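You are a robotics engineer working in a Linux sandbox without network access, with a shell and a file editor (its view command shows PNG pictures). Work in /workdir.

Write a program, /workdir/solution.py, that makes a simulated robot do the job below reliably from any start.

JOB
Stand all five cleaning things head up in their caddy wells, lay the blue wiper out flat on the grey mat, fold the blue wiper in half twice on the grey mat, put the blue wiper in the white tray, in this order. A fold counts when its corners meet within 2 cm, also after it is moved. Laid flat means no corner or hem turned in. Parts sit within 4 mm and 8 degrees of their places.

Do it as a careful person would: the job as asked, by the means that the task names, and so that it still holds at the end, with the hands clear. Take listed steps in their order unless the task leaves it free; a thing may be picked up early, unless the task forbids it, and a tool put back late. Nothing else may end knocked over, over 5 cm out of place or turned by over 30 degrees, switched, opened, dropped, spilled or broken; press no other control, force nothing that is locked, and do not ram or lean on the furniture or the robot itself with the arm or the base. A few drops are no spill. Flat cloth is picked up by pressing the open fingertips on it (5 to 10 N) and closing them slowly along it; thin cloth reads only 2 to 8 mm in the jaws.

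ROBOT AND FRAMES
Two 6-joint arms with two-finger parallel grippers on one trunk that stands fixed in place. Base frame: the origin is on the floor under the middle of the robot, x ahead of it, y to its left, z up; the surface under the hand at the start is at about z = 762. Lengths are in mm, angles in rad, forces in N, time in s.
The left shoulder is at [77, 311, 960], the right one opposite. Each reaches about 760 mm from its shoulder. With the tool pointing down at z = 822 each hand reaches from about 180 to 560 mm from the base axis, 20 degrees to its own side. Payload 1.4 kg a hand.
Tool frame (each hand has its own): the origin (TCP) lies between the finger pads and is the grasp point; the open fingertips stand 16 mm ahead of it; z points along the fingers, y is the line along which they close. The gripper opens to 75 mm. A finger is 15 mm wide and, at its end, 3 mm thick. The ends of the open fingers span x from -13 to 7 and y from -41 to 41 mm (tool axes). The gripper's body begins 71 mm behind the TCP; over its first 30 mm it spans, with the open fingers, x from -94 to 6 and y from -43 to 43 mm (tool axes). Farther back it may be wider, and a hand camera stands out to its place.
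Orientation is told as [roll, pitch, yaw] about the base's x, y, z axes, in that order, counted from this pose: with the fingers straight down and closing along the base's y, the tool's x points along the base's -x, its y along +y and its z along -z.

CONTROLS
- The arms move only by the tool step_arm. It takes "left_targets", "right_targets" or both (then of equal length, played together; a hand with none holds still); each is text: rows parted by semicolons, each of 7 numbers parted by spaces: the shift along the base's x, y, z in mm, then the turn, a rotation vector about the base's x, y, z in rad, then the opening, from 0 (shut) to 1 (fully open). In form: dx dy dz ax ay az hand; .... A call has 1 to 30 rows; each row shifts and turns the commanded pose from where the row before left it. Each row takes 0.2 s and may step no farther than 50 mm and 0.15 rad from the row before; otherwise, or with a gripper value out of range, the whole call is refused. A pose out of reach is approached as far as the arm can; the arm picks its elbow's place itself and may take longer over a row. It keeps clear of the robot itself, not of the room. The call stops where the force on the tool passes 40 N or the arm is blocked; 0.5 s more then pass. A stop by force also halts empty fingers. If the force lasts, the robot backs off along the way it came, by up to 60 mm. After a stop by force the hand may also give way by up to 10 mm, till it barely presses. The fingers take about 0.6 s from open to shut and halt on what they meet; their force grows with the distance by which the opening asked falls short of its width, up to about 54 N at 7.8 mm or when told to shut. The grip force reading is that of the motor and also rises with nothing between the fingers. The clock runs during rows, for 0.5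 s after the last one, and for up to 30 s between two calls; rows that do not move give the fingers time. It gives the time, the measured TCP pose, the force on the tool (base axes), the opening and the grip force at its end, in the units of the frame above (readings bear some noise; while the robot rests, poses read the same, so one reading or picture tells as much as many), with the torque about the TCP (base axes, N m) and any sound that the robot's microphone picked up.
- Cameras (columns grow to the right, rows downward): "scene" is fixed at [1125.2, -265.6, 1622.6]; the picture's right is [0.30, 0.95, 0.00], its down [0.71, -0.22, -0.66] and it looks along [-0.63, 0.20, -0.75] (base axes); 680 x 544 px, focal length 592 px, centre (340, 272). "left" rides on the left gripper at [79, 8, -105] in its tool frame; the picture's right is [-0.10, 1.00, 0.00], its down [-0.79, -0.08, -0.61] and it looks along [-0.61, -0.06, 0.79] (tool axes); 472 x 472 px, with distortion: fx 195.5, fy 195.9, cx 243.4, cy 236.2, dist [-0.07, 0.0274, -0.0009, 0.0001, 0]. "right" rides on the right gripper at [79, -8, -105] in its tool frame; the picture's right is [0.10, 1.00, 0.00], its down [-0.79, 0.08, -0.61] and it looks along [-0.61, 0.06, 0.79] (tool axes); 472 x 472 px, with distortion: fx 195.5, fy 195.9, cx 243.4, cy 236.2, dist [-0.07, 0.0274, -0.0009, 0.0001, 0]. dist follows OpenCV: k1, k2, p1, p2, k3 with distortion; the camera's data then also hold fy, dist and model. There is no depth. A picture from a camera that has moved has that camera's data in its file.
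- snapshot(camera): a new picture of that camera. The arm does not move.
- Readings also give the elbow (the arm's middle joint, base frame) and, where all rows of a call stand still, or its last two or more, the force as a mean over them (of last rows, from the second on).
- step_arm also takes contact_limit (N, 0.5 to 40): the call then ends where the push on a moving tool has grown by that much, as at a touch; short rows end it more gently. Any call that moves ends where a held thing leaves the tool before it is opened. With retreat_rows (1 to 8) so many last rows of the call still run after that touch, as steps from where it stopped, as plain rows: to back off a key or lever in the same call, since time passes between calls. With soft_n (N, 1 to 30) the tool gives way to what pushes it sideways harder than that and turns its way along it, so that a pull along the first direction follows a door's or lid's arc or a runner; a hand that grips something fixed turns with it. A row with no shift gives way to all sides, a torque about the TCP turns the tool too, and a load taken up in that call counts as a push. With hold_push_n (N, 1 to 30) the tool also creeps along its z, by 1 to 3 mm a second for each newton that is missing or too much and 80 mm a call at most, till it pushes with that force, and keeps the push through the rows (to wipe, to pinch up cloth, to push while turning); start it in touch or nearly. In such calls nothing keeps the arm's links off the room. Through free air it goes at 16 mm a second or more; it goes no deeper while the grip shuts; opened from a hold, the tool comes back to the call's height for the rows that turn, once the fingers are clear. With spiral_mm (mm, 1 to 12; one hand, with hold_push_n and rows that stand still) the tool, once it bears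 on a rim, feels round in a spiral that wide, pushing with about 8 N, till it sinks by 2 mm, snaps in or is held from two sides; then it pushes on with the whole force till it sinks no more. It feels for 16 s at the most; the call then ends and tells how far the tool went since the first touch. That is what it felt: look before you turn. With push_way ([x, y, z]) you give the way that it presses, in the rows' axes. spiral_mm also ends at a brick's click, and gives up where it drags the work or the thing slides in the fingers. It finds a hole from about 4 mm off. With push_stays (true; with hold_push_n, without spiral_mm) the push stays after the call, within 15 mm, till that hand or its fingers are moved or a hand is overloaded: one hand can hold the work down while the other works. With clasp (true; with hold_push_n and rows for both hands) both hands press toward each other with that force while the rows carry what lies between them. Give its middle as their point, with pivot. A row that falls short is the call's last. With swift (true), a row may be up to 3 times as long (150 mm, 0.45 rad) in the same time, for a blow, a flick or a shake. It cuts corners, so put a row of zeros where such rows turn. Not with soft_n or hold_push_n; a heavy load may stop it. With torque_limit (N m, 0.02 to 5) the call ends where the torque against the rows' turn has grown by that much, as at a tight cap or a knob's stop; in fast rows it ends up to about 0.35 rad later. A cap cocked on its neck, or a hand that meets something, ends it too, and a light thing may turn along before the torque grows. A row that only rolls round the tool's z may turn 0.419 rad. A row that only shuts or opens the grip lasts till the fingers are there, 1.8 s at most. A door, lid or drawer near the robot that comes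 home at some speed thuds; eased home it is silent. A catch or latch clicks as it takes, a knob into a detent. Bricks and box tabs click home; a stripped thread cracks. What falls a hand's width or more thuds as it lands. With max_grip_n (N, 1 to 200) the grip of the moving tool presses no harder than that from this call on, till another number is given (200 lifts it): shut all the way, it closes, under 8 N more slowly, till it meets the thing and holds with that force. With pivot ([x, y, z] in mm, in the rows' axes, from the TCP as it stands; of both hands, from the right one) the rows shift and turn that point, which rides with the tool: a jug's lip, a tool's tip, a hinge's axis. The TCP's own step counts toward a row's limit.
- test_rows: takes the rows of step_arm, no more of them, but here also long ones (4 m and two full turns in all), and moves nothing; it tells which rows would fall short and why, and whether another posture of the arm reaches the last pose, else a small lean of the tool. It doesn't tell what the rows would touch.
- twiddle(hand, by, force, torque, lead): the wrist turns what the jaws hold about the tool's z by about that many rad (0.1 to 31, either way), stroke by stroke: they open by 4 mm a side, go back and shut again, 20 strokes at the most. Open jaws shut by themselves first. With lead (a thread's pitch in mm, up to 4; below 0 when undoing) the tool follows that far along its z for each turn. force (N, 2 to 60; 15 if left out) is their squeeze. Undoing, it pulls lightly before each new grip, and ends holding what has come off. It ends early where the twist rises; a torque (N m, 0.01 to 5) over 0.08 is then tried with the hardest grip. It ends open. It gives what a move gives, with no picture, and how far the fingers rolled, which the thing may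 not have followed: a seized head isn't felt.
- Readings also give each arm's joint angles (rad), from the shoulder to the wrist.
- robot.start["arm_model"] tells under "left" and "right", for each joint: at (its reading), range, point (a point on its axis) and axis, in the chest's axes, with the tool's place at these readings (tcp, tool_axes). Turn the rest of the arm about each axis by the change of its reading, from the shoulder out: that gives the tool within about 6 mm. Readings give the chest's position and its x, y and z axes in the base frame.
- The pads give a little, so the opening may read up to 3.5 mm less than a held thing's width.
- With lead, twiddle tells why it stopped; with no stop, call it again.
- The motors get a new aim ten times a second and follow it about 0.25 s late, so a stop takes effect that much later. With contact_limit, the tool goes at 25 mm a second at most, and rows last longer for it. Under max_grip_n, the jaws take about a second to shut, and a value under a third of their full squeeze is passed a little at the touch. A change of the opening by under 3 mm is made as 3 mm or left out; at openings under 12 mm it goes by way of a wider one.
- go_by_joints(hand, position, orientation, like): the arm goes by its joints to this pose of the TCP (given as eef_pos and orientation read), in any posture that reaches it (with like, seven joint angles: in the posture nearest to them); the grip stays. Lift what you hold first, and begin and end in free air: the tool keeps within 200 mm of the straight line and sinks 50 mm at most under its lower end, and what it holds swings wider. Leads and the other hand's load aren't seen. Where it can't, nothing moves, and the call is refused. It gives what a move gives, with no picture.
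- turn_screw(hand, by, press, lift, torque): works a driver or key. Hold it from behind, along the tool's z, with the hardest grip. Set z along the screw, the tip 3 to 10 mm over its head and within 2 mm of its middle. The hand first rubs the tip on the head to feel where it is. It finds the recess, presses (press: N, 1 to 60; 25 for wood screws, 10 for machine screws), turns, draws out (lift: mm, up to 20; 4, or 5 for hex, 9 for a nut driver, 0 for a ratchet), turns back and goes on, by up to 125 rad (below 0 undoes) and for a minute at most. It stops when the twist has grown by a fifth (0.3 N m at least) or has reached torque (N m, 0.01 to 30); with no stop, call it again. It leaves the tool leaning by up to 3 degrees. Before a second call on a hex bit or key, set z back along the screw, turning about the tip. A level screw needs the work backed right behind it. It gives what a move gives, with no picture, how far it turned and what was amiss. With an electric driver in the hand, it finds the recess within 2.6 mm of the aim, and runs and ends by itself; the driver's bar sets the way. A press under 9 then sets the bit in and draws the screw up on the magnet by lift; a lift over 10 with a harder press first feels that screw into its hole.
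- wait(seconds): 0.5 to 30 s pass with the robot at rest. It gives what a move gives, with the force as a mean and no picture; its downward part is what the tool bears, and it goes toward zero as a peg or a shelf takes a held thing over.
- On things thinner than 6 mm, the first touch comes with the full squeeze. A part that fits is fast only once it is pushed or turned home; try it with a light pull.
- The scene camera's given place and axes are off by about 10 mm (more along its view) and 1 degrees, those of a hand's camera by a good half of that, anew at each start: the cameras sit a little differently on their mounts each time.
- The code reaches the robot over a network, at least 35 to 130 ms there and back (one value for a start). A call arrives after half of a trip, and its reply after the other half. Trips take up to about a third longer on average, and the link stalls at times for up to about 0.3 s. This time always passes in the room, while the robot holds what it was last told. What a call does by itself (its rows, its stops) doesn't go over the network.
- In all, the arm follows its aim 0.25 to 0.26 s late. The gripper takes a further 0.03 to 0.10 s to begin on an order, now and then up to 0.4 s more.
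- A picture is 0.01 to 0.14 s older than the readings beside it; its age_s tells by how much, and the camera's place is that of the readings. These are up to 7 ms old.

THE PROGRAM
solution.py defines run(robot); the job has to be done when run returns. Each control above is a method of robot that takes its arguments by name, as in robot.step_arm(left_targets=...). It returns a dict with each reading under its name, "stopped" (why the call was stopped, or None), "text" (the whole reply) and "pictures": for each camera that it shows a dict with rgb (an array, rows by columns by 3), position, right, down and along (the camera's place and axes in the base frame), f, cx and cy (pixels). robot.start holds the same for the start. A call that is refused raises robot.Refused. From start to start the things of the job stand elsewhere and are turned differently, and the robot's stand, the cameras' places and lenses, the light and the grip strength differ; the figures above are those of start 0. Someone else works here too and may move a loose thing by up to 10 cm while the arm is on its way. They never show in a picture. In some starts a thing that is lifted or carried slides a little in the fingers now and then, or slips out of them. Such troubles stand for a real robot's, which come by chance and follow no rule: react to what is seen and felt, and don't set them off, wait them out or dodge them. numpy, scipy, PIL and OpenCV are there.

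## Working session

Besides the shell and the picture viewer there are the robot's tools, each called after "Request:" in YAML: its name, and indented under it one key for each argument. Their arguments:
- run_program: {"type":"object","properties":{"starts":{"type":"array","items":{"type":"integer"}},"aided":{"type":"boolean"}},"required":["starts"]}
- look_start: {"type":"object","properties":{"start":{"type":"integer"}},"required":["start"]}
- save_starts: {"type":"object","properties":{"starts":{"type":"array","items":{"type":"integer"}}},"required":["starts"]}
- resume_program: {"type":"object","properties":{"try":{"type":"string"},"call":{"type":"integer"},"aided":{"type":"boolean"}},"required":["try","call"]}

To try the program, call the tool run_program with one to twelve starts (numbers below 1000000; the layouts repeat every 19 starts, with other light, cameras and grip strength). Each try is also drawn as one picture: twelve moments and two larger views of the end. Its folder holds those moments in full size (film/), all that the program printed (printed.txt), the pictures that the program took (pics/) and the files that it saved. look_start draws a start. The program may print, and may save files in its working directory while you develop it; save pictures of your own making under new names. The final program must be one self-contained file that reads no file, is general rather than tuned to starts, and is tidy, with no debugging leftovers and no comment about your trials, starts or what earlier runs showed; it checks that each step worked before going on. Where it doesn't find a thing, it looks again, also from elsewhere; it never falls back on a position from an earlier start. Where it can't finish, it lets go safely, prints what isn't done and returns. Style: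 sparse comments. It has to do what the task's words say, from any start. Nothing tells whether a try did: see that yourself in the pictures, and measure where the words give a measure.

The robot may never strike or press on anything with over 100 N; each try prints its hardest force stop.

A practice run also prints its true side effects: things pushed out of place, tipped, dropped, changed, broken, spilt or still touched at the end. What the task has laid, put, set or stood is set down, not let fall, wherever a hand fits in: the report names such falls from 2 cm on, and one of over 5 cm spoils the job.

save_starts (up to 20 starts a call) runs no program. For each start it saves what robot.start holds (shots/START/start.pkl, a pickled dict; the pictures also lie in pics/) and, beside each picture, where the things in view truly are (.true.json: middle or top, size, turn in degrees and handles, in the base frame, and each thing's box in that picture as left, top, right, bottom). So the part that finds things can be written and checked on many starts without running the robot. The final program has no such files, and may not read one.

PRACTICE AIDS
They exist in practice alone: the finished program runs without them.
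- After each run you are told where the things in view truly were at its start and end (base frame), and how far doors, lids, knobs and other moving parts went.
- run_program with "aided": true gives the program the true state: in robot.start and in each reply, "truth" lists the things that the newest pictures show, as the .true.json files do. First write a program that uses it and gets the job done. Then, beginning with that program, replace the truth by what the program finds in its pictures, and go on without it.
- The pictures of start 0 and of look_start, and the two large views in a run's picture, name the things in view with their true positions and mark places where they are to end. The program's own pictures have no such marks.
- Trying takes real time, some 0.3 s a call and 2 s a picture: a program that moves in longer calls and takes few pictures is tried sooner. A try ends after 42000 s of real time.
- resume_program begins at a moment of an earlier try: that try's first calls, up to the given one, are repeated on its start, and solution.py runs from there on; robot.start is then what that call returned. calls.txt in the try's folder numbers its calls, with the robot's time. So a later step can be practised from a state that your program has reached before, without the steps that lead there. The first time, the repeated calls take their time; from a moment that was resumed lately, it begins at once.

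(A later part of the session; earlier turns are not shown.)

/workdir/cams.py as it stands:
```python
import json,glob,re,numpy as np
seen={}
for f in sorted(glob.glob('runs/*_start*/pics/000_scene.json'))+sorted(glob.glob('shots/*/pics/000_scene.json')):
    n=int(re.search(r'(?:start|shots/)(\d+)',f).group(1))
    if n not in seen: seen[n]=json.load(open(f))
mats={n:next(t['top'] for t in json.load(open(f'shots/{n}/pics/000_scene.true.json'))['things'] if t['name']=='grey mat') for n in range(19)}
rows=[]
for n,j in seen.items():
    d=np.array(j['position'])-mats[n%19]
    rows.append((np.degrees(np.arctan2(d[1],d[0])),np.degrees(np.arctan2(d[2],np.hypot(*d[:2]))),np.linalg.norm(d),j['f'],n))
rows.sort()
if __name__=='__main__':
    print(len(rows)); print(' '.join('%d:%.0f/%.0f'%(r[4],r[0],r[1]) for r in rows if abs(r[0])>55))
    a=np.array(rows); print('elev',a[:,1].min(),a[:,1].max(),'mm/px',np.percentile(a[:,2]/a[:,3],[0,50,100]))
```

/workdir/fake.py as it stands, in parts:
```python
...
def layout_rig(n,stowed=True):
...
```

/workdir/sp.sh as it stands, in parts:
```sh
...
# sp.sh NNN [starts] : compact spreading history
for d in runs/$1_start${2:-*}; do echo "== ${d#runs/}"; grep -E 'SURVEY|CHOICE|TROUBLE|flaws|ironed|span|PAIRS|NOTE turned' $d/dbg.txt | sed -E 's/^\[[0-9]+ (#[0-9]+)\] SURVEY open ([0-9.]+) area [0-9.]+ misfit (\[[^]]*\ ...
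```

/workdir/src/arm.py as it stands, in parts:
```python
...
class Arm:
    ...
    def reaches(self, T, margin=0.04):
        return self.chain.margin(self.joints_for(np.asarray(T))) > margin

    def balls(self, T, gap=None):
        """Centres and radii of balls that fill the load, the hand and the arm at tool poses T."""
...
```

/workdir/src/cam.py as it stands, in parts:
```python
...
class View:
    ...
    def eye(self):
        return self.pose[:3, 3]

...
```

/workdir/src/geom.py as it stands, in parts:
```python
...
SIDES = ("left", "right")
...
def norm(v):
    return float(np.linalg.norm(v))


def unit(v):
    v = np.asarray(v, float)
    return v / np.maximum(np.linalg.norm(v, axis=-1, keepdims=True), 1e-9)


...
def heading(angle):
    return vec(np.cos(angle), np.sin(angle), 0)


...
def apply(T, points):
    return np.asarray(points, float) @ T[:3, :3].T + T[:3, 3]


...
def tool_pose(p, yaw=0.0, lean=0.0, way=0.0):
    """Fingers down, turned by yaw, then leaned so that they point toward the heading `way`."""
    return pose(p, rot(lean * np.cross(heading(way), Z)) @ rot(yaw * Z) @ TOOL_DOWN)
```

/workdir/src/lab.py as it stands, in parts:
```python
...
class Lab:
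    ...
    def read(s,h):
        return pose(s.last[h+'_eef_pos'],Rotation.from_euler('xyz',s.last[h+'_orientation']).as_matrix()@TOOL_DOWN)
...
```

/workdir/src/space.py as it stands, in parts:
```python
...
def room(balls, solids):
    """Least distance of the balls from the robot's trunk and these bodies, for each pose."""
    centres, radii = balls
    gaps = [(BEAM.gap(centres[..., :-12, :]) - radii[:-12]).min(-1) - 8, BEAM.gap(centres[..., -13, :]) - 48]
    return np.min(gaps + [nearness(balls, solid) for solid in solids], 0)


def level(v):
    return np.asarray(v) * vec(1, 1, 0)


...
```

View /workdir/v/a.png

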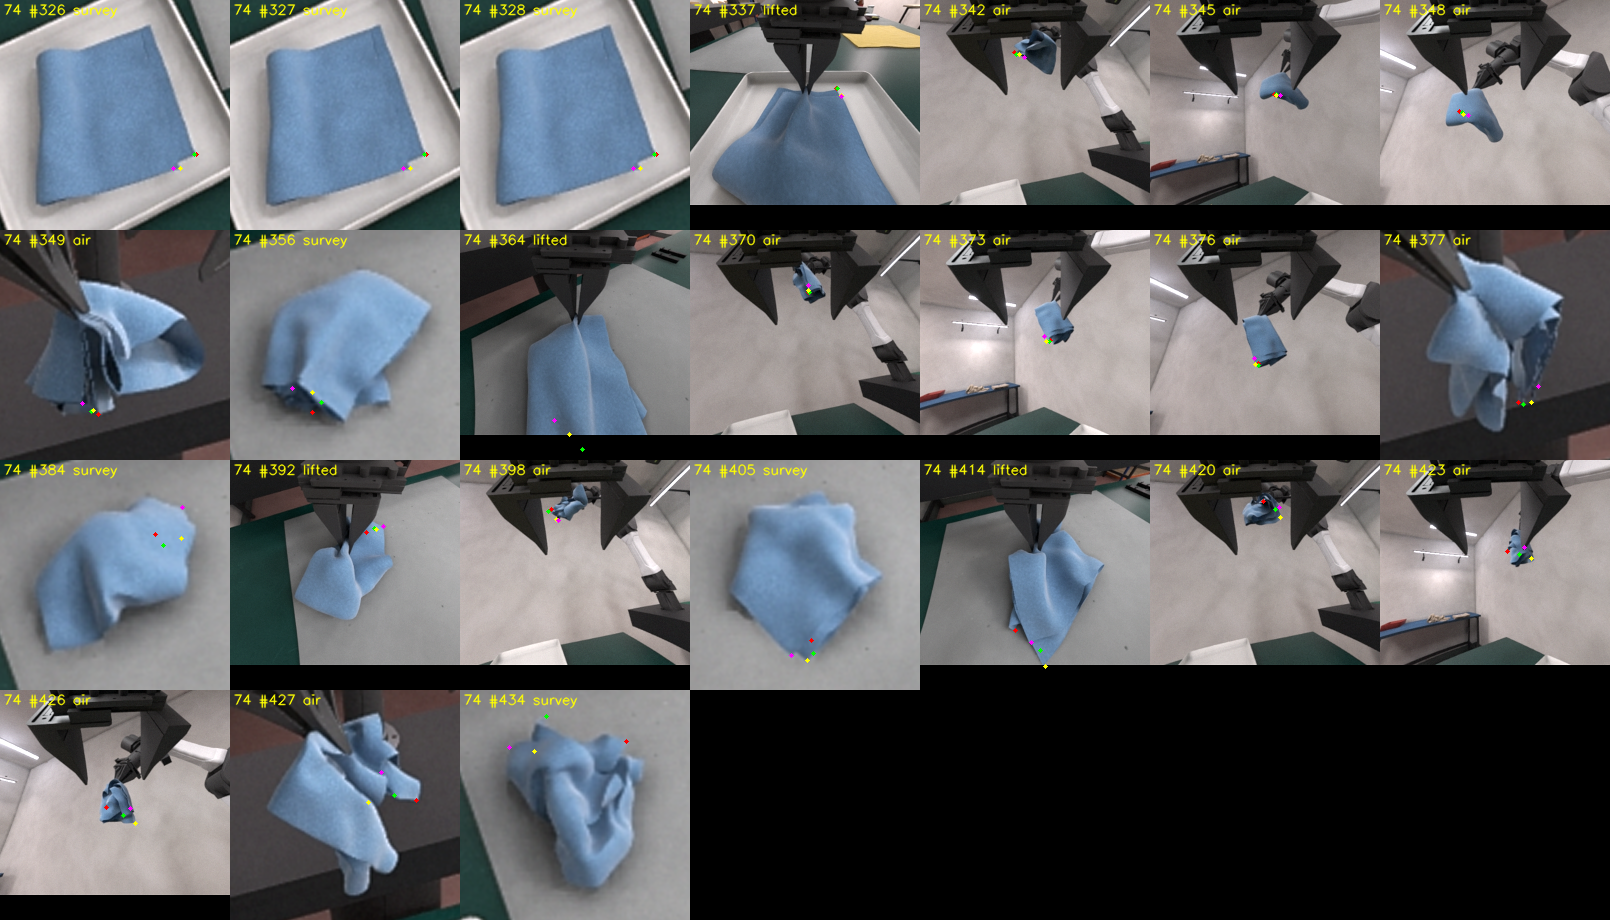

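```bash
cd /workdir && for s in 57 63 64 69 71 73 74; do echo == $s; grep -E 'PAIRS|NOTE (misfit|clamp|over rim|in tray|course)' runs/107_start$s/dbg.txt | sed -E 's/^\[[0-9]+ //; s/ xy \[[^]]*\]//; s/\. +/ /g; s/, /,/g' | cut -c1-150; done
```

```text
== 57
#415] PAIRS 1 [7 9.] rel [[0,0,3],[-61,281,4],[-64,289,2],[-6,3,2]]
#415] NOTE misfit 6 28 [22 5 3 2.] True [ 416 -103 793.] 0.18
#421] NOTE clamp 1.9
#421] NOTE course 1.15 back 0 x -65
#428] PAIRS 2 [13 10 8 5 5 4.] rel [[0,0,2],[-5,-12,4],[-6,-8,2],[-3,-7,5]]
#428] NOTE misfit 19 3 [1 9 3 9.] True
#437] NOTE clamp 3.4
#441] NOTE over rim [-2 45 39.] [-56.1 -29.4] [ 99.4 209.4] -23 -62 1.15 1.0
#447] PAIRS 2 [11 8 9 5 8 10.] rel [[0,0,5],[-9,-7,5],[-8,-2,4],[-2,-9,7]]
#447] NOTE misfit 27 5 [ 7 4 8 15.] False
#447] NOTE in tray [ -82.4 -111.1] [72.4 70.6]
#448] PAIRS 2 [11 8 9 5 8 10.] rel [[0,0,5],[-9,-7,5],[-8,-2,4],[-2,-9,7]]
#448] NOTE misfit 27 6 [ 8 4 8 15.] False
== 63
#788] PAIRS 1 [11 3.] rel [[0,0,7],[30,-289,3],[33,-288,2],[-11,-3,8]]
#788] NOTE misfit 3 26 [22 3 3 3.] True [406 -95 794.] 0.09
#794] NOTE clamp 2.0
#794] NOTE course 1.15 back 0 x -63
#801] PAIRS 2 [ 6 14 9 9 10 19.] rel [[0,0,8],[-1,-3,13],[4,-8,19],[-9,-2,7]]
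#801] NOTE misfit 4 3 [2 2 4 0.] True
#810] NOTE clamp 2.6
#814] NOTE over rim [-1 45 37.] [-96.2 -12.5] [ 86 143.6] 4 -27 1.15 1.05
#820] PAIRS 2 [ 5 14 6 10 8 17.] rel [[0,0,10],[0,-4,13],[3,-10,20],[-6,-1,9]]
#820] NOTE misfit 5 2 [1 2 5 2.] False
#820] NOTE in tray [-77.7 -83.1] [79 68.7]
== 64
#291] PAIRS 1 [6 8.] rel [[0,0,2],[-4,4,3],[42,-283,3],[35,-287,2]]
#291] NOTE misfit 4 24 [16 4 2 7.] True [406 -95 794.] 0.1
#297] NOTE clamp 2.1
#297] NOTE course 1.15 back 100 x -61
#299] PAIRS drawn [4 5.] rel [[0,0,2],[-2,2,5],[42,-290,15],[38,-291,13]]
#306] PAIRS 2 [ 4 9 7 10 9 5.] rel [[0,0,2],[-2,4,2],[8,3,2],[6,0,5]]
#306] NOTE misfit 4 3 [2 6 4 7.] True
#314] NOTE clamp 2.4
#318] NOTE over rim [-0 46 37.] [-90.1 -19.3] [ 89.5 142.1] 0 -24 1.15 1.0
#324] PAIRS 2 [2 7 6 8 8 6.] rel [[0,0,4],[-1,2,4],[7,1,4],[4,-3,7]]
#324] NOTE misfit 4 2 [2 5 4 6.] False
#324] NOTE in tray [-87.8 -90.9] [83.6 74.4]
== 69
#364] PAIRS 1 [9 5.] rel [[0,0,2],[-35,287,5],[-39,290,3],[-9,-2,2]]
#364] NOTE misfit 6 34 [23 3 1 6.] True [379 -98 793.] 0.09
#370] NOTE clamp 2.0
#370] NOTE course 1.15 back 40 x -63
#372] PAIRS drawn [9 6.] rel [[0,0,19],[-26,293,6],[-30,297,3],[-8,1,16]]
#379] PAIRS 2 [ 8 11 8 5 5 9.] rel [[0,0,6],[-5,-6,5],[-9,-4,2],[-5,-5,10]]
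#379] NOTE misfit 9 2 [ 2 5 1 13.] True
#387] NOTE clamp 2.8
#391] NOTE over rim [-1 46 39.] [-49.7  25 ] [114.4 168.8] -25 -50 1.15 1.1
#397] PAIRS 2 [6 8 7 2 6 7.] rel [[0,0,6],[-6,-1,5],[-8,-1,4],[-4,-6,7]]
#397] NOTE misfit 5 2 [1 5 1 5.] False
#397] NOTE in tray [-76.9 -78.5] [88.1 83.6]
== 71
#294] PAIRS 1 [4 8.] rel [[0,0,2],[2,0,5],[42,-286,4],[34,-284,2]]
#294] NOTE misfit 6 26 [24 2 3 6.] True [406 -96 794.] 0.1
#300] NOTE clamp 2.1
#300] NOTE course 1.15 back 50 x -62
#302] PAIRS drawn [4 6.] rel [[0,0,2],[2,0,5],[35,-293,17],[30,-290,15]]
#309] PAIRS 2 [ 3 9 12 7 11 9.] rel [[0,0,2],[2,1,4],[9,-1,4],[6,-9,8]]
#309] NOTE misfit 1 1 [2 5 2 7.] True
#318] NOTE clamp 2.3
#322] NOTE over rim [-0 46 38.] [-92.1  -8.3] [ 84.4 137.3] 3 -19 1.15 1.15
#328] PAIRS 2 [ 2 7 12 7 12 10.] rel [[0,0,4],[1,1,5],[7,-2,5],[3,-10,9]]
#328] NOTE misfit 3 1 [1 4 1 5.] False
#328] NOTE in tray [-76.4 -79.1] [80.2 73.3]
== 73
#336] PAIRS 1 [15 9.] rel [[0,0,2],[12,-9,3],[41,-298,3],[36,-291,2]]
#336] NOTE misfit 9 23 [26 4 11 2.] True [ 403 -104 795.] 0.09
#342] NOTE clamp 2.0
#342] NOTE course 1.15 back 0 x -63
#349] PAIRS 2 [ 8 16 24 9 17 12.] rel [[0,0,2],[7,-3,3],[16,-4,2],[17,-16,5]]
#349] NOTE misfit 12 2 [6 4 5 5.] True
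#358] NOTE clamp 2.7
#362] NOTE over rim [-2 47 40.] [-91 -14.8] [107.1 147.6] -10 -28 1.15 0.75
#368] PAIRS 2 [ 6 15 21 9 16 12.] rel [[0,0,4],[4,-4,5],[11,-10,4],[5,-20,8]]
#368] NOTE misfit 6 2 [2 5 5 6.] False
#368] NOTE in tray [ -96.1 -102.8] [96.2 81.1]
== 74
#294] PAIRS 1 [5 7.] rel [[0,0,2],[3,-3,5],[65,-282,3],[59,-285,2]]
#294] NOTE misfit 7 29 [31 3 4 4.] True [ 394 -103 794.] 0.2
#300] NOTE clamp 2.0
#300] NOTE course 1.15 back 0 x -62
#307] PAIRS 2 [ 4 16 18 15 17 6.] rel [[0,0,2],[2,1,5],[10,-12,3],[8,-15,8]]
#307] NOTE misfit 4 1 [2 4 7 2.] True
#316] NOTE clamp 4.8
#320] NOTE over rim [-0 44 39.] [-72.3  -0.5] [ 89.9 136.6] -9 -20 1.15 0.9
#326] PAIRS 2 [ 4 20 25 18 23 7.] rel [[0,0,4],[1,-2,7],[8,-18,5],[6,-24,7]]
#326] NOTE misfit 37 2 [ 2 6 10 2.] False
#326] NOTE in tray [-88.2 -77.9] [80.3 78 ]
#327] PAIRS 2 [ 4 20 25 18 23 7.] rel [[0,0,4],[1,-2,7],[8,-18,5],[6,-24,7]]
#327] NOTE misfit 37 3 [ 3 5 11 2.] False
#540] PAIRS 1 [4 1.] rel [[0,0,3],[59,-283,11],[59,-283,10],[-1,-4,2]]
#540] NOTE misfit 6 28 [31 4 2 4.] True [ 396 -103 794.] 0.21
#546] NOTE clamp 2.0
#546] NOTE course 1.15 back 0 x -64
#553] PAIRS 2 [ 7 13 6 6 6 11.] rel [[0,0,4],[4,-5,6],[8,-9,9],[0,-6,2]]
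#553] NOTE misfit 8 4 [7 8 4 3.] True
#562] NOTE clamp 8.6
#566] NOTE over rim [ 0 48 35.] [-64.5   5.1] [ 95 135.7] -15 -16 1.15 0.9
#572] PAIRS 2 [ 7 8 31 1 38 39.] rel [[0,0,4],[6,-3,5],[7,-4,5],[-31,4,4]]
#572] NOTE misfit 36 6 [ 2 15 6 5.] False
#572] NOTE in tray [-83 -59.9] [77.5 73.2]
```

```bash
cd /workdir && W=380 python3 cv.py 7 260 107_74:307-326/survey,under,shut,gate,down 107_74:553-572/survey,under,shut,gate,down 107_57:428-447/survey,under,shut,gate,down
```

```text
(no output)
```

View /workdir/v/a.png

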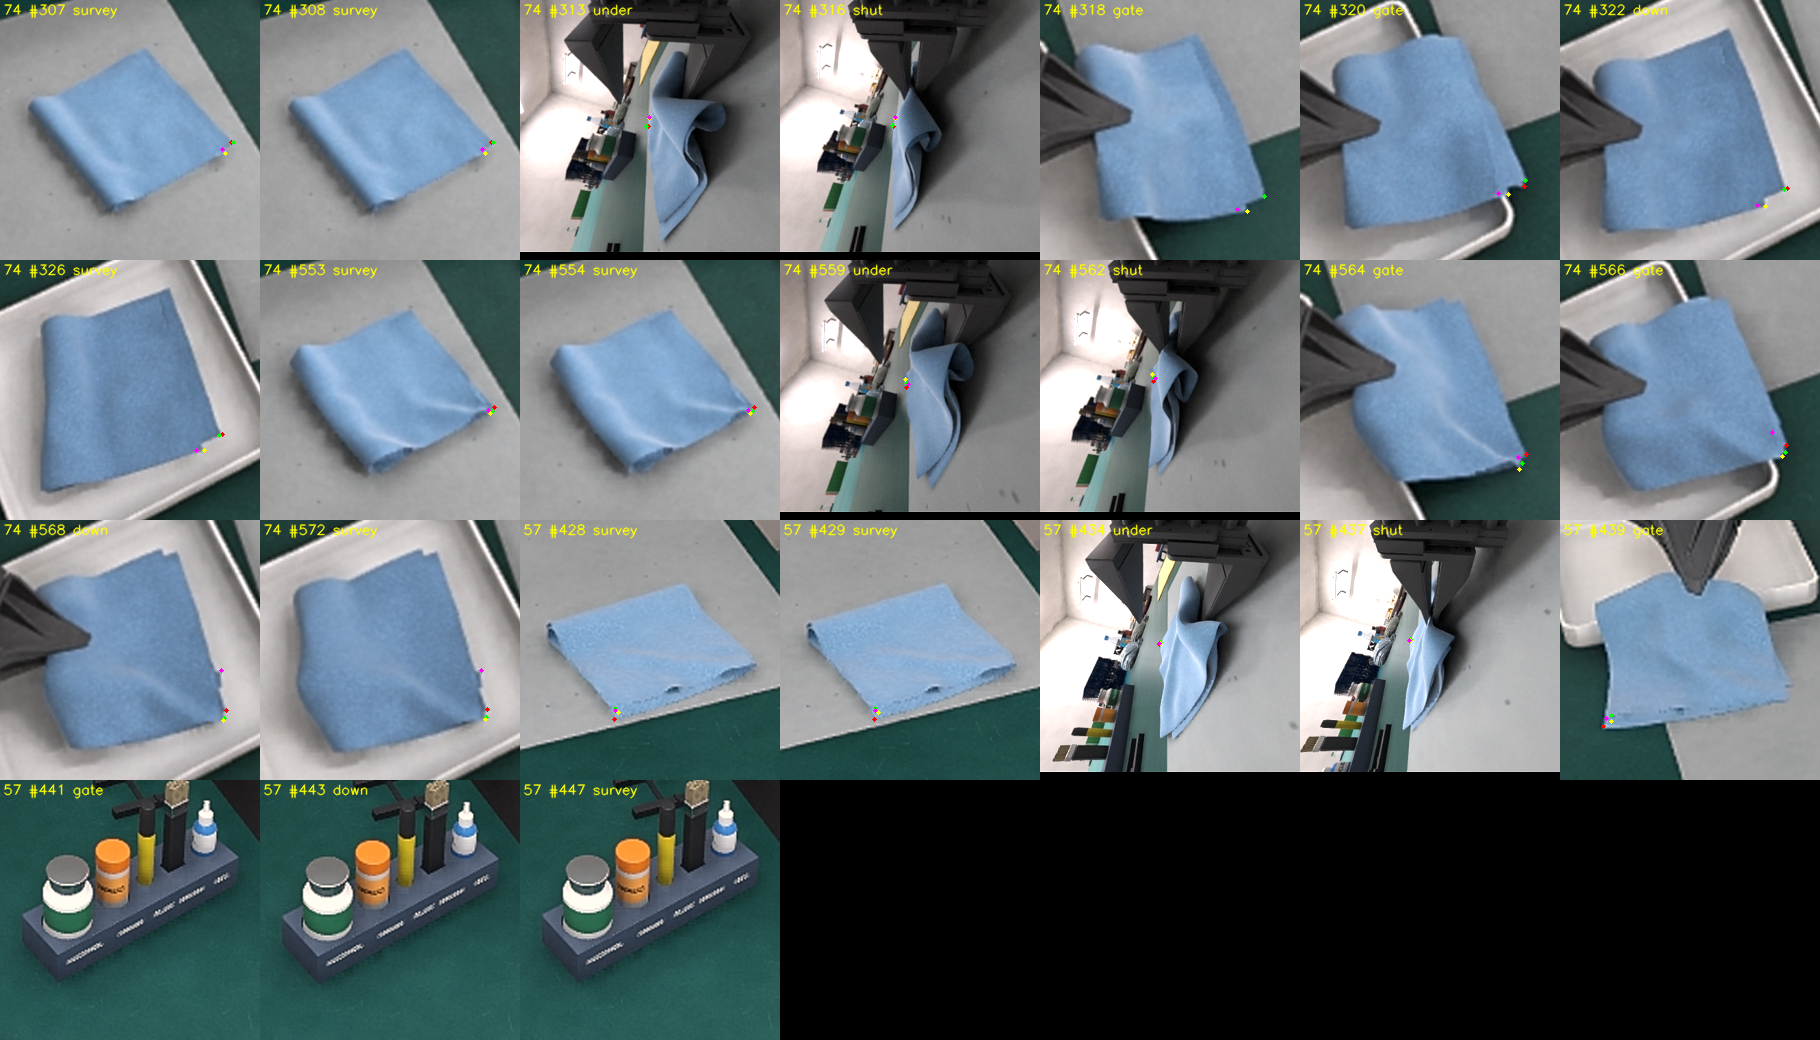

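```bash
cd /workdir && cat src/geom.py | sed -n 1,80p | grep -E '^def |^[A-Z]' ; cat dev.py | grep -E '^def '; cat fake.py; cat t_f.py; cat tf.sh
```

```text
X, Y, Z = np.eye(3)
TOOL_DOWN = np.diag([-1.0, 1.0, -1.0])
SIDES = ("left", "right")
def vec(*values):
def norm(v):
def unit(v):
def rot(rotvec):
def rotvec(R):
def wrap(angle, period=2 * np.pi):
def heading(angle):
def bearing(v):
def pose(p=(0, 0, 0), R=None):
def inv(T):
def apply(T, points):
def shifted(T, shift):
def nudged(T, twist):
def twist_between(A, B):
def tool_pose(p, yaw=0.0, lean=0.0, way=0.0):
def save(name,im): cv2.imwrite('/workdir/v/'+name+'.png',np.ascontiguousarray(im[...,::-1]) if im.ndim==3 else im)
def grid(ims,nc):
def dots(im,px,col,s=1,r=1):
def up(im,s): return cv2.resize(im,None,fx=s,fy=s,interpolation=cv2.INTER_CUBIC)
def truth_pose(t):
def tdict(tr): return {t['name'].replace('cleaning gel','gel'):t for t in tr}
def outline_im(v,bodies,s=3,reach=2,box=None,others=()):
def load_run(d):
def view_of(e):
def lines(im,px,col,s=1,closed=False,w=1):
def text(im,t,p=(3,14),col=(255,255,0),sc=0.45):
def fixed_of(D,p):
def top_view(v,centre,half=240,cell=1.0,z=763):
def cloth_sheet(d,tags=None,top=True,cell=1.3,cams=('scene',)):
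def covered_view(D,e):
def true_body(D,T,name):
exec(open('dev.py').read())
class Fake:
    """kinematic stand-in"""
    class Refused(Exception): pass
    def __init__(s,start):
        s.start=start; s.n=0; s.truth=None; s.t=0; s.state={k:v for k,v in start.items() if k.startswith(('left','right'))}
        s.T={a:pose(start[a+'_eef_pos'],Rotation.from_euler('xyz',start[a+'_orientation']).as_matrix()@TOOL_DOWN) for a in SIDES}; s.gap={a:75 for a in SIDES}; s.taut=None
    def reply(s):
        s.n+=1; r=dict(s.state,stopped=None,t=s.t)
        T=dict(s.T)
        if max(s.gap.values())<3 and s.taut:
            d=T['left'][:3,3]-T['right'][:3,3]; e=max(0,norm(d)-s.taut)*unit(d)/2; T={'left':shifted(T['left'],-e),'right':shifted(T['right'],e)}
        for a in SIDES:
            r[a+'_eef_pos']=T[a][:3,3]; r[a+'_orientation']=Rotation.from_matrix(T[a][:3,:3]@TOOL_DOWN).as_euler('xyz'); r[a+'_finger_gap']=s.gap[a]
        return r
    def step_arm(s,**k):
        for a in SIDES:
            if a+'_targets' in k:
                rows=[np.array(r.split(),float) for r in k[a+'_targets'].split(';')]
                for r in rows:
                    assert norm(r[:3])<=50 and norm(r[3:6])<=0.15 and 0<=r[6]<=1
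                    s.T[a]=nudged(s.T[a],r[:6]); s.gap[a]=max(2,75*r[6])
        s.t+=0.2*len(rows)+0.5; return s.reply()
    def wait(s,seconds): return s.reply()
    def snapshot(s,camera):
        p=s.start['pictures'][camera]; return dict(pictures={camera:{**p,'rgb':np.zeros((8,8,3),np.uint8)}})
def log(*a): print(*a)
def record(*a): pass
def checkpoint(*a,**k): pass
def judge(*a): pass
def report(*a): pass
def fake_rig(cp):
    D=pickle.load(open(cp,'rb')); f=Fake(D['start']); rig=Rig(f); rig.mat,rig.scene_pose,rig.gains=Body(MAT,D['mat']),D['scene'],D['gains']
    rig.solids={n:Body({**SHAPES,'caddy':CADDY,'tray':TRAY,'rest':REST}[n],T) for n,T in D['solids'].items()}
    for s,a in rig.arms.items(): a.__dict__.update(D['arms'][s]); f.T[s]=a.command
    rig.note(f.reply()); return rig,D
def logged_sheet(run,n):
    return Sheet(view_of(next(e for e in load_run(run)['log'] if e['n']==n)))
Sheet.refine=lambda *a:None
Rig.learn=lambda *a:None
def poly(pts):
    S=Sheet.__new__(Sheet); S.z=MAT_TOP
    m=np.zeros(S.GRID.shape[:2],np.uint8); cv2.fillPoly(m,[np.int32((np.array(pts)[:,:2]-S.GRID[0,0,:2])[:,::-1]/S.CELL)],1); S.blue=np.float32(m); S.trace(); return S
def rect(c,a,b): return poly([c+vec(i*a/2,j*b/2,0) for i,j in ((1,1),(1,-1),(-1,-1),(-1,1))])
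def layout_rig(n,stowed=True):
    start=pickle.load(open(f'shots/{n}/start.pkl','rb')); T={}
    for f in glob.glob(f'shots/{n}/pics/*.true.json'): T.update(tdict(json.load(open(f))['things']))
    f=Fake(start); rig=Rig(f); rig.note(f.reply()); rig.T=T
    rig.mat=Body(MAT,pose(vec(*T['grey mat']['top'][:2],MAT_TOP))); t=T['wiper tray']
    rig.solids['tray']=Body(TRAY,pose(vec(*t['top'][:2],TABLE),rot(np.radians(t['yaw'])*Z)))
    C=rig.solids['caddy']=Body(CADDY,truth_pose(T['cleaning caddy']))
    for k,sh in SHAPES.items(): rig.solids[k]=Body(sh,C.pose@pose((WELLS[k][0],0,4)) if stowed else truth_pose(T[k]))
    return rig
exec(open('fake.py').read())
import time
msgs=[]
def log(*a): msgs.append(' '.join(map(str,a)))
def pairs(*a): pass
def trace(*a): pass
def rr(c,a,b,t): return poly([c+rot(t*Z)@vec(i*a/2,j*b/2,0) for i,j in ((1,1),(1,-1),(-1,-1),(-1,1))])
def locate_tray(rig): return rig.solids['tray'].pose
for n in map(int,sys.argv[1:]):
    rig=layout_rig(n); w=Folder(rig); rig.park(); msgs.clear(); rig.robot.taut=262; R=rig.right; t0=time.process_time(); out=[]
    play=rig.play; worst=[200,'']
    def pl(paths,*a,**k):
        c=rig.clearance({a:np.array(p) for a,p in paths.items()}).min() if len({len(p) for p in paths.values()})==1 else 200
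        if c<worst[0]: worst[:]=round(c),st
        return play(paths,*a,**k)
    rig.play=pl
    def setg(f):
        def g(z): w.sheet=f(); return w.sheet
        w.glance=g
    try:
        w.sheet=rect(w.place(),294,294); st='one'
        tn=lambda: bearing(R.pose[:3,2])-.45; setg(lambda: rr(level(R.tip-33*R.pose[:3,1])+rot(tn()*Z)@vec(-19+75,-21+147,0),150,294,tn()))
        w.fold_once(); rig.robot.taut=None; T=tn(); Q=rot(T*Z); out.append((round(T,2),w.sheet.quad()[0][0].round(),(w.sheet.middle-w.mat)[1].round()))
        st='two'; c=[w.sheet.middle]
        def g():
            if R.tip[2]<900: c[0]=level(R.tip)+Q@vec(-13,122,0); return rr(c[0],150,294,T)
            return rr(c[0]+75*Q@Y,150,144,T)
        setg(g); w.fold_again(); out.append([m[5:32] for m in msgs if 'z axis' in m or 'course' in m])
        st='tray'; f=rig.robot.reply
        def rep(): r=f(); r['right_finger_gap']=max(8,r['right_finger_gap']); return r
        rig.robot.reply=rep
        setg(lambda: rect(level(R.tip)+40*Y,147,144) if R.tip[2]<900 else rect(rig.solids['tray'].pose[:3,3],147,147))
        w.put_away()
        print(n,'ok',w.mat[:2],out,[m[-18:] for m in msgs if 'over rim' in m],worst,round(time.process_time()-t0))
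    except Trouble as t: print(n,st,w.mat[:2],out,t,why())
./m.sh >/dev/null; (python3 t_f.py 0 1 2 3 4 5 6 7 8 > /tmp/a.txt 2>&1 & python3 t_f.py 9 10 11 12 13 14 15 16 17 18 > /tmp/b.txt 2>&1; wait); cat /tmp/a.txt /tmp/b.txt | sed 's/np.float64//g'
```

```bash
cd /workdir && cat > t_r.py <<'E'
exec(open('fake.py').read())
import cams
rigs={}
def cands(arm):
    s=arm.sign
    out=[tool_pose((270,440*s,1010),.5*s,.15,.6*s)]
    for a in (1.0,1.4,1.8):
        for r,z in ((230,1010),(380,980),(480,980)):
            p=level(arm.chain.base)+r*heading(a*s)+z*Z
            out.append(tool_pose(p,(a-.1)*s,.15+.5*(r>400),a*s))
    return np.array(out)
rig=layout_rig(0); C={s:cands(a) for s,a in rig.arms.items()}
for s,a in rig.arms.items(): print(s,a.reaches(C[s]).astype(int),room(a.balls(C[s]),[]).round())
res=[]
for n,j in cams.seen.items():
    if n%19 not in rigs: rigs[n%19]=layout_rig(n%19)
    r=rigs[n%19]; eye=np.array(j['position']); t=np.linspace(-1,1,7)
    g=np.array([(x,y,0) for x in t for y in t]); P=np.r_[apply(r.mat.pose,g*190),apply(r.solids['tray'].pose,g[::2]*100)]
    o=[]
    for s,a in rig.arms.items():
        c,rad=a.balls(C[s]); u=unit(P-eye)
        d=np.linalg.norm(np.cross((c-eye)[:,:,None],u),axis=-1)
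        h=(d<rad[:,None]+15).any(1); o.append((h[:,:49].sum(1),h[:,49:].sum(1)))
    if any(x[0][0]+x[1][0] for x in o): print(n,eye.round(),*['%s %s %s'%(s,x[0],x[1]) for s,x in zip(SIDES,o) if x[0][0]+x[1][0]])
E
python3 t_r.py; grep -n "rest_pose" src/*.py
```

```text
left [1 1 1 1 1 1 1 1 1 1] [161. 143. 212. 199. 150. 226. 220. 153. 222. 214.]
right [1 1 1 1 1 1 1 1 1 1] [161. 143. 211. 198. 150. 225. 219. 152. 222. 214.]
9 [ 448.  745. 1741.] left [6 0 0 0 0 0 0 0 0 0] [0 0 0 0 0 0 0 0 0 0]
59 [ -91. -491. 1735.] right [19 14  3  3 10  0  1  9  0  0] [25 11  4  4  0  0  0  0  0  0]
src/rig.py:129:        ways += [[raised(start, z), self.rest_pose(arm), raised(goal, z)] for z in (920, 1020)]
src/rig.py:261:    def rest_pose(self, arm):
src/rig.py:266:            if norm(twist_between(arm.aim, self.rest_pose(arm))) > 5:
src/rig.py:267:                self.travel(arm, self.rest_pose(arm))
```

View /workdir/runs/107_start59/pics/000_scene.png

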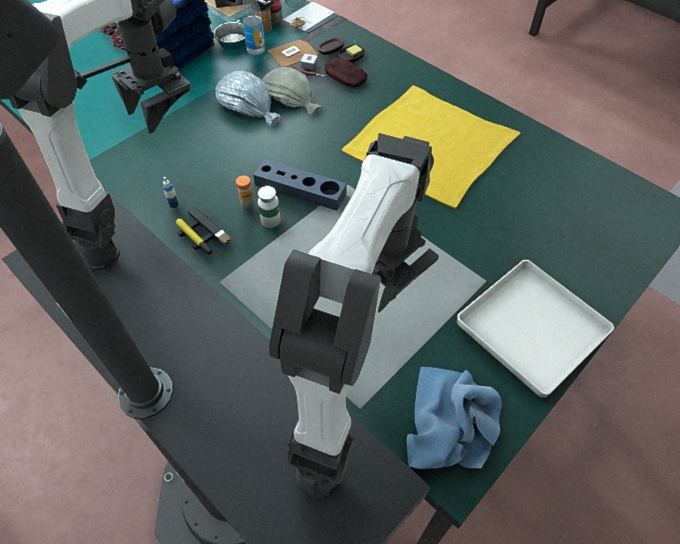

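```bash
cd /workdir && cat > t_e.py <<'E'
import re,glob,numpy as np,collections,sys
np.set_printoptions(precision=1,suppress=True,linewidth=150)
R=collections.defaultdict(list)
for f in sorted(sum([glob.glob('runs/%s_*/dbg.txt'%r) for r in sys.argv[1:]],[])):
    last={}; conf={}
    for l in open(f):
        m=re.match(r'\[\d+ #(\d+)\] (locate|confirm|sight0) (\w+) s([\d.]+) f\d+ u\S+ \[([^\]]*)\] tilt (\d+)/(\d+)',l)
        if not m: continue
        e=np.array(m[5].split(),float); k=m[3]
        if m[2]=='locate': last[k]=e
        elif m[2]=='confirm': conf[k]=(e,int(m[7]))
        elif k in conf:
            c,t=conf.pop(k); R[k,t>45].append(np.r_[last[k],c,e])
            if np.hypot(*c[:2])>3.5 or np.hypot(*e[:2])>4: print(f[5:16],m[1],k,t,last[k],c,e)
for k,v in sorted(R.items()):
    v=np.array(v); print(k,len(v),*[np.percentile(np.hypot(v[:,i],v[:,i+1]),[50,90]) for i in (0,3,6)])
E
python3 t_e.py 098 107; python3 lt.py 107 | sed -n '/start75/,$p' | cut -c1-220 | tail -22
```

```text
098_start39 93 tub 0 [-1.   5.2 -2. ] [-0.9  6.7  0.4] [-3.5 -1.7  2. ]
098_start39 114 pen 90 [-0.7  1.5 -0.5] [-2.  -0.4  2. ] [-3.   4.4  2.2]
098_start39 156 bru 90 [-0.2  0.8  0.3] [-1.6 -0.2 -0.3] [-3.4  5.6  4.8]
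098_start42 99 tub 0 [ 0.9 -0.6  1. ] [ 3.2  3.  -1.2] [ 1.8  3.6 -0.3]
098_start43 90 tub 0 [ 1.7 -3.4 -0.8] [ 4.1 -2.8 -0. ] [-0.6  2.7 -2.9]
098_start43 113 bot 0 [ 1.1 -1.9  1.7] [ 2.3  0.2 -1.9] [-5.6  1.3 -2.3]
098_start43 150 pen 90 [ 3.8 -2.9 -1.9] [-2.7 -2.3 -3.4] [ 0.3  1.2 -2.3]
098_start43 204 dis 0 [ 1.1 -0.9  1.2] [ 6.2 -1.9  0.2] [-3.9  4.4 -1. ]
098_start44 75 bot 0 [ 0.2  0.2 -0. ] [0.3 3.8 0.3] [ 1.7 -1.3 -0.4]Traceback (most recent call last):
  File "/workdir/t_e.py", line 13, in <module>
    c,t=conf.pop(k); R[k,t>45].append(np.r_[last[k],c,e])
                                            ~~~~^^^
KeyError: 'pen'
```

```bash
cd /workdir && sed -i 's/np.r_\[last\[k\],c,e\]/np.r_[last.setdefault(k,c),c,e]/' t_e.py && python3 t_e.py 107; python3 t_e.py 098 107 | tail -8; grep -vE 'register|caddy' runs/107_start75/dbg.txt | grep -A32 'MOVE board brush True' | cut -c1-130 | sed -E 's/^\[[0-9]+ //; s/ +/ /g'
```

```text
107_start58 95 tub 0 [-0.3  0.8  1. ] [ 0.3  1.1 -0.1] [-4.4 -4.6  2.2]
107_start58 221 bru 90 [0.4 0.3 0.2] [-0.7 -0.   0.1] [-1.8  4.4  1.2]
107_start63 75 bot 0 [0.6 0.8 0.1] [1.9 1.7 0.2] [ 2.9  3.5 -0.3]
107_start63 137 tub 0 [0.2 0.1 0.5] [ 0.7 -2.7 -1.4] [ 4.2 -1.4 -1.3]
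107_start63 160 dis 0 [-0.3  0.3  1. ] [0.6 0.4 0.8] [5.1 3.1 1.2]
107_start71 98 tub 0 [0.2 0.4 0.1] [1.8 3.1 0.7] [ 1.3 -2.5  0.5]
107_start71 144 pen 90 [ 0.1  0.1 -0.3] [ 4.7 -2.  -1.3] [ 2.   0.4 -1.1]
107_start71 167 bru 90 [ 0.7 -0.9  0.2] [ 5.4 -3.6 -2.4] [ 1.2 -0.7  1. ]
107_start73 75 bot 0 [ 0.8 -0.4  1.1] [-0.8 -4.5  0.8] [ 0.3 -2.7 -0.5]
107_start73 204 bru 90 [-0.7  0.1 -0.3] [-3.8 -1.  -1.3] [ 1.3  0.4 -1.2]
107_start75 127 bru 0 [-1.1  0.8 -0.4] [-7.9  1.9  2.6] [-9.   1.3  4. ]
107_start75 169 pen 90 [-0.1 -0.3 -0.2] [-0.2  1.7  5.5] [-3.9 -1.1  5. ]
('bot', False) 12 [0.7 1.2] [1.2 2.8] [2.3 2.9]
('bru', False) 1 [1.4 1.4] [8.1 8.1] [9.1 9.1]
('bru', True) 13 [0.7 2.4] [1.8 3.7] [2.1 3.4]
('dis', False) 12 [0.7 1.1] [1.7 2.3] [1.2 3.5]
('pen', True) 18 [0.7 1.3] [1.5 3. ] [1.9 3.9]
('tub', False) 12 [0.7 0.9] [2.1 3. ] [2.1 4.3]
107_start75 127 bru 0 [-1.1  0.8 -0.4] [-7.9  1.9  2.6] [-9.   1.3  4. ]
107_start75 169 pen 90 [-0.1 -0.3 -0.2] [-0.2  1.7  5.5] [-3.9 -1.1  5. ]
('bot', False) 24 [0.7 1.6] [1.5 2.8] [2.1 3.6]
('bru', False) 2 [1.2 1.3] [6.3 7.8] [5.2 8.3]
('bru', True) 24 [0.7 2.3] [1.8 3.8] [2.  4.4]
('dis', False) 22 [0.7 1.1] [1.6 2.8] [1.3 3.5]
('pen', True) 32 [0.7 1.6] [1.5 3.1] [1.8 4. ]
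('tub', False) 23 [0.8 1.8] [2.6 4.8] [2.1 4. ]
#115] MOVE board brush True cost 0.6 lean 0.9 h56 up 1
#117] confirm bru s0.75 f94 u0.82 [-5.3 1.5 1.4] tilt 0/0 0.82
#119] confirm bru s0.55 f139 u0.75 [-7.9 1.9 2.6] tilt 0/0 0.69
#123] at [0.2 0. 0.9] [ 0.6 1.1 -0.5]
#124] gap 1.1999999999999993 34.1
#127] sight0 bru s0.33 f18 u0.00 [-9. 1.3 4. ] tilt 1/1 [ 0.6 0.6 -0. ]
#129] sight0 bru s0.50 f27 u0.00 [-7.5 0.5 3.9] tilt 0/0 [ 0.2 0.1 -0.1]
#133] rim [ 5.7 -1.2 3.9] way [0.6 0.8 0. ] 0.7 ease 7.0 angle 0.24
#134] in [ 9.2 -4.9 4.1] [ 3.6 -2.5 2.6]
#134] home [ 9.2 -4.9 34.1] [ 3.6 -2.5 2.6]
#137] sight0 bru s0.40 f22 u0.00 [-8.2 0.4 3.9] tilt 0/0 [-0.1 0.1 -0.1]
#141] rim [ 5.4 -0.9 3.7] way [0.6 0.8 0. ] 0.7 ease 7.6 angle 0.24
#142] in [ 8.3 -1. 3.7] [2.2 0.1 2.8]
#142] home [ 7.4 -0.1 33.7] [2.2 0.1 2.8]
#145] sight0 bru s0.33 f24 u0.00 [-10.3 -1.2 -14.4] tilt 3/0 [17.3 0.2 7.1]
#147] sight0 bru s0.26 f19 u0.00 [ -8.3 -0.1 -15.1] tilt 1/1 [0.3 0. 0.4]
#151] rim [-0.9 0.1 -1.3] way [-0.6 -0.8 0. ] -0.7 ease 7.7 angle 0.24
#152] in [ -8.7 1. -14.7] [-4.5 1.2 1. ]
#153] WIGGLE 14.47527568233761
#154] home [ 6. -4.6 14.3] [-2.1 1.1 8.4]
#157] MOVE flux pen False cost 4.9 lean 1.5 h49 up -0
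#159] confirm pen s0.95 f65 u0.90 [-1.1 0.1 -1.6] tilt 90/90 0.90
#161] confirm pen s0.90 f130 u0.94 [-0.2 1.7 5.5] tilt 89/90 0.86
#165] at [-1.2 0.3 -0.5] [-1.1 -0.1 0.5]
#166] gap -1.1999999999999993 29.5
#169] sight0 pen s0.82 f39 u0.00 [-3.9 -1.1 5. ] tilt 90/91 [0.3 0.4 0.9]
#171] sight0 pen s0.83 f40 u0.00 [-4.2 -1.6 4. ] tilt 90/91 [-0.1 -0. 0.6]
#177] stood [-0.5 -0.4 0.1]
#177] home [-0.8 -0.1 3.8] [-2.1 3. 4.9]
#189] locate dis s0.68 f163 u0.68 [ 1.1 1. -0.3] tilt 0/0 
#189] locate tub s0.81 f172 u0.90 [0.1 0.5 0.5] tilt 0/0 
#189] locate pen s0.81 f148 u0.91 [-0.8 -0.1 -0.9] tilt 90/90 
#189] locate bru s0.30 f37 u0.24 [ -0.3 2.3 -29.8] tilt 0/0 
--
#189] MOVE board brush True cost 0.8 lean 0.9 h76 up 1
#191] confirm bru s0.18 f17 u0.31 [ -0.2 2.8 -29.8] tilt 0/0 0.31
#191] TROUBLE the board brush isn't where it was seen l reach 0.46 7/8 j2 beam 249 room 36 board brush apart 479
#202] locate dis s0.71 f167 u0.70 [0.5 0.5 0.2] tilt 0/0 
#202] locate tub s0.83 f174 u0.90 [ 0.5 1. -0.6] tilt 0/0 
#202] locate pen s0.79 f145 u0.91 [-0.3 -0.4 -0.9] tilt 90/90 
#202] locate bru s0.52 f49 u0.74 [ 14.9 2. -16.4] tilt 90/114 
#202] locate bot s0.52 f53 u0.65 [ 0.5 -0.3 0.2] tilt 0/0 
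#202] MOVE flux pen True cost 0.8 lean 1.1 h76 up 1
#204] confirm pen s0.87 f47 u0.82 [-4.2 -1.1 -0.2] tilt 90/90 0.82
#206] confirm pen s0.84 f115 u0.85 [-4.1 -1.4 -1.8] tilt 90/90 0.80
#210] at [-1.1 0.3 3.5] [-2.9 1.7 2.9]
#211] gap -1.0999999999999996 29.1
#212] stopped stopped in row 6 (left hand): the held thing left the tool; the commanded pose is now the measured one []
#227] locate dis s0.69 f166 u0.70 [1. 1. 0.2] tilt 0/0 
#227] locate tub s0.84 f177 u0.90 [0.5 0.7 0.2] tilt 0/0 
#227] locate pen s0.81 f150 u0.91 [ 0.3 0.5 -0.7] tilt 90/90 
#227] locate bru s0.50 f47 u0.74 [ 14.5 3.2 -15.3] tilt 90/114 
#227] locate bot s0.53 f53 u0.66 [0.9 0.4 0.2] tilt 0/0 
#227] MOVE alcohol dispenser True cost 0.3 lean 0.5 h44 up 1
#229] confirm dis s0.65 f72 u0.63 [-0.3 -1. 0.3] tilt 1/0 0.63
#231] confirm dis s0.58 f129 u0.64 [-1.5 -1.7 0.3] tilt 1/0 0.67
#235] at [0.2 0.6 0.8] [0.1 0.3 0.5]
#236] gap -1.6000000000000014 31.3
#239] sight0 dis s0.77 f49 u0.00 [-1.9 -1.6 -0.5] tilt 1/1 [ 0.7 0.2 -0.5]
#241] sight0 dis s0.84 f60 u0.00 [ 0.4 0.2 -1.2] tilt 1/1 [ 0. 0.3 -0.2]
#245] rim [-0.4 0.7 -1.7] way [-0.6 0.8 0. ] -0.0 ease 8.0 angle 0.17
#246] in [ -2.4 -2.4 -10.5] [-2.2 0.3 -0.5]
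#247] home [-2. -1.3 0.2] [-0.3 0.6 3.9]
#250] MOVE flux pen True cost 0.7 lean 1.1 h66 up 1
#252] confirm pen s0.83 f45 u0.80 [-5.4 -2. -0.4] tilt 89/90 0.80
#254] confirm pen s0.65 f99 u0.90 [-2.9 -1. -1.2] tilt 89/90 0.90
#258] at [-1.6 -0.3 2.9] [-2.5 2. 2.9]
--
#296] MOVE board brush True cost inf lean 0.7 h48 up 1
#305] locate dis s0.50 f89 u0.58 [ 1. 0.6 -0.6] tilt 0/0 
#305] locate tub s0.83 f111 u0.74 [ 1.5 0.4 -0.4] tilt 0/0 
#305] locate pen s0.51 f58 u0.78 [ 1.4 0.8 -1.6] tilt 0/0 
#305] locate bru s0.51 f49 u0.74 [ 14.3 5.1 -16. ] tilt 89/114 
#305] locate bot s0.51 f44 u0.67 [0.9 0.6 0.3] tilt 0/0 
#305] MOVE board brush True cost inf lean 0.7 h48 up 1
#314] locate dis s0.52 f92 u0.61 [-0.5 1.4 0.3] tilt 0/0 
#314] locate tub s0.81 f110 u0.74 [ 0. 0.7 -0.2] tilt 0/0 
#314] locate pen s0.52 f60 u0.77 [ 0.4 1. -1.7] tilt 0/0 
#314] locate bru s0.50 f48 u0.75 [ 14.4 2.9 -16.6] tilt 89/114 
#314] locate bot s0.47 f41 u0.67 [0.3 0.2 0.2] tilt 0/0 
#314] MOVE board brush True cost inf lean 0.7 h48 up 1
#323] locate dis s0.52 f93 u0.61 [ 0.8 1.5 -0.5] tilt 0/0 
#323] locate tub s0.82 f110 u0.73 [ 1. 1.2 -0.5] tilt 0/0 
#323] locate pen s0.52 f60 u0.77 [ 0.6 2. -2.4] tilt 0/0 
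#323] locate bru s0.51 f48 u0.76 [ 14.8 3.4 -16.4] tilt 90/114 
#323] locate bot s0.51 f46 u0.60 [ 0.6 1.2 -0.3] tilt 0/0 
#323] LEFT ['board brush']
#323] SEATS dis [0, 0, 6] t0 tub [1, -1, 6] t0 pen [-1, 1, 6] t0 bru [17, 56, -34] t114 bot [-1, 0, 6] t0
#324] NOTE END 5
```

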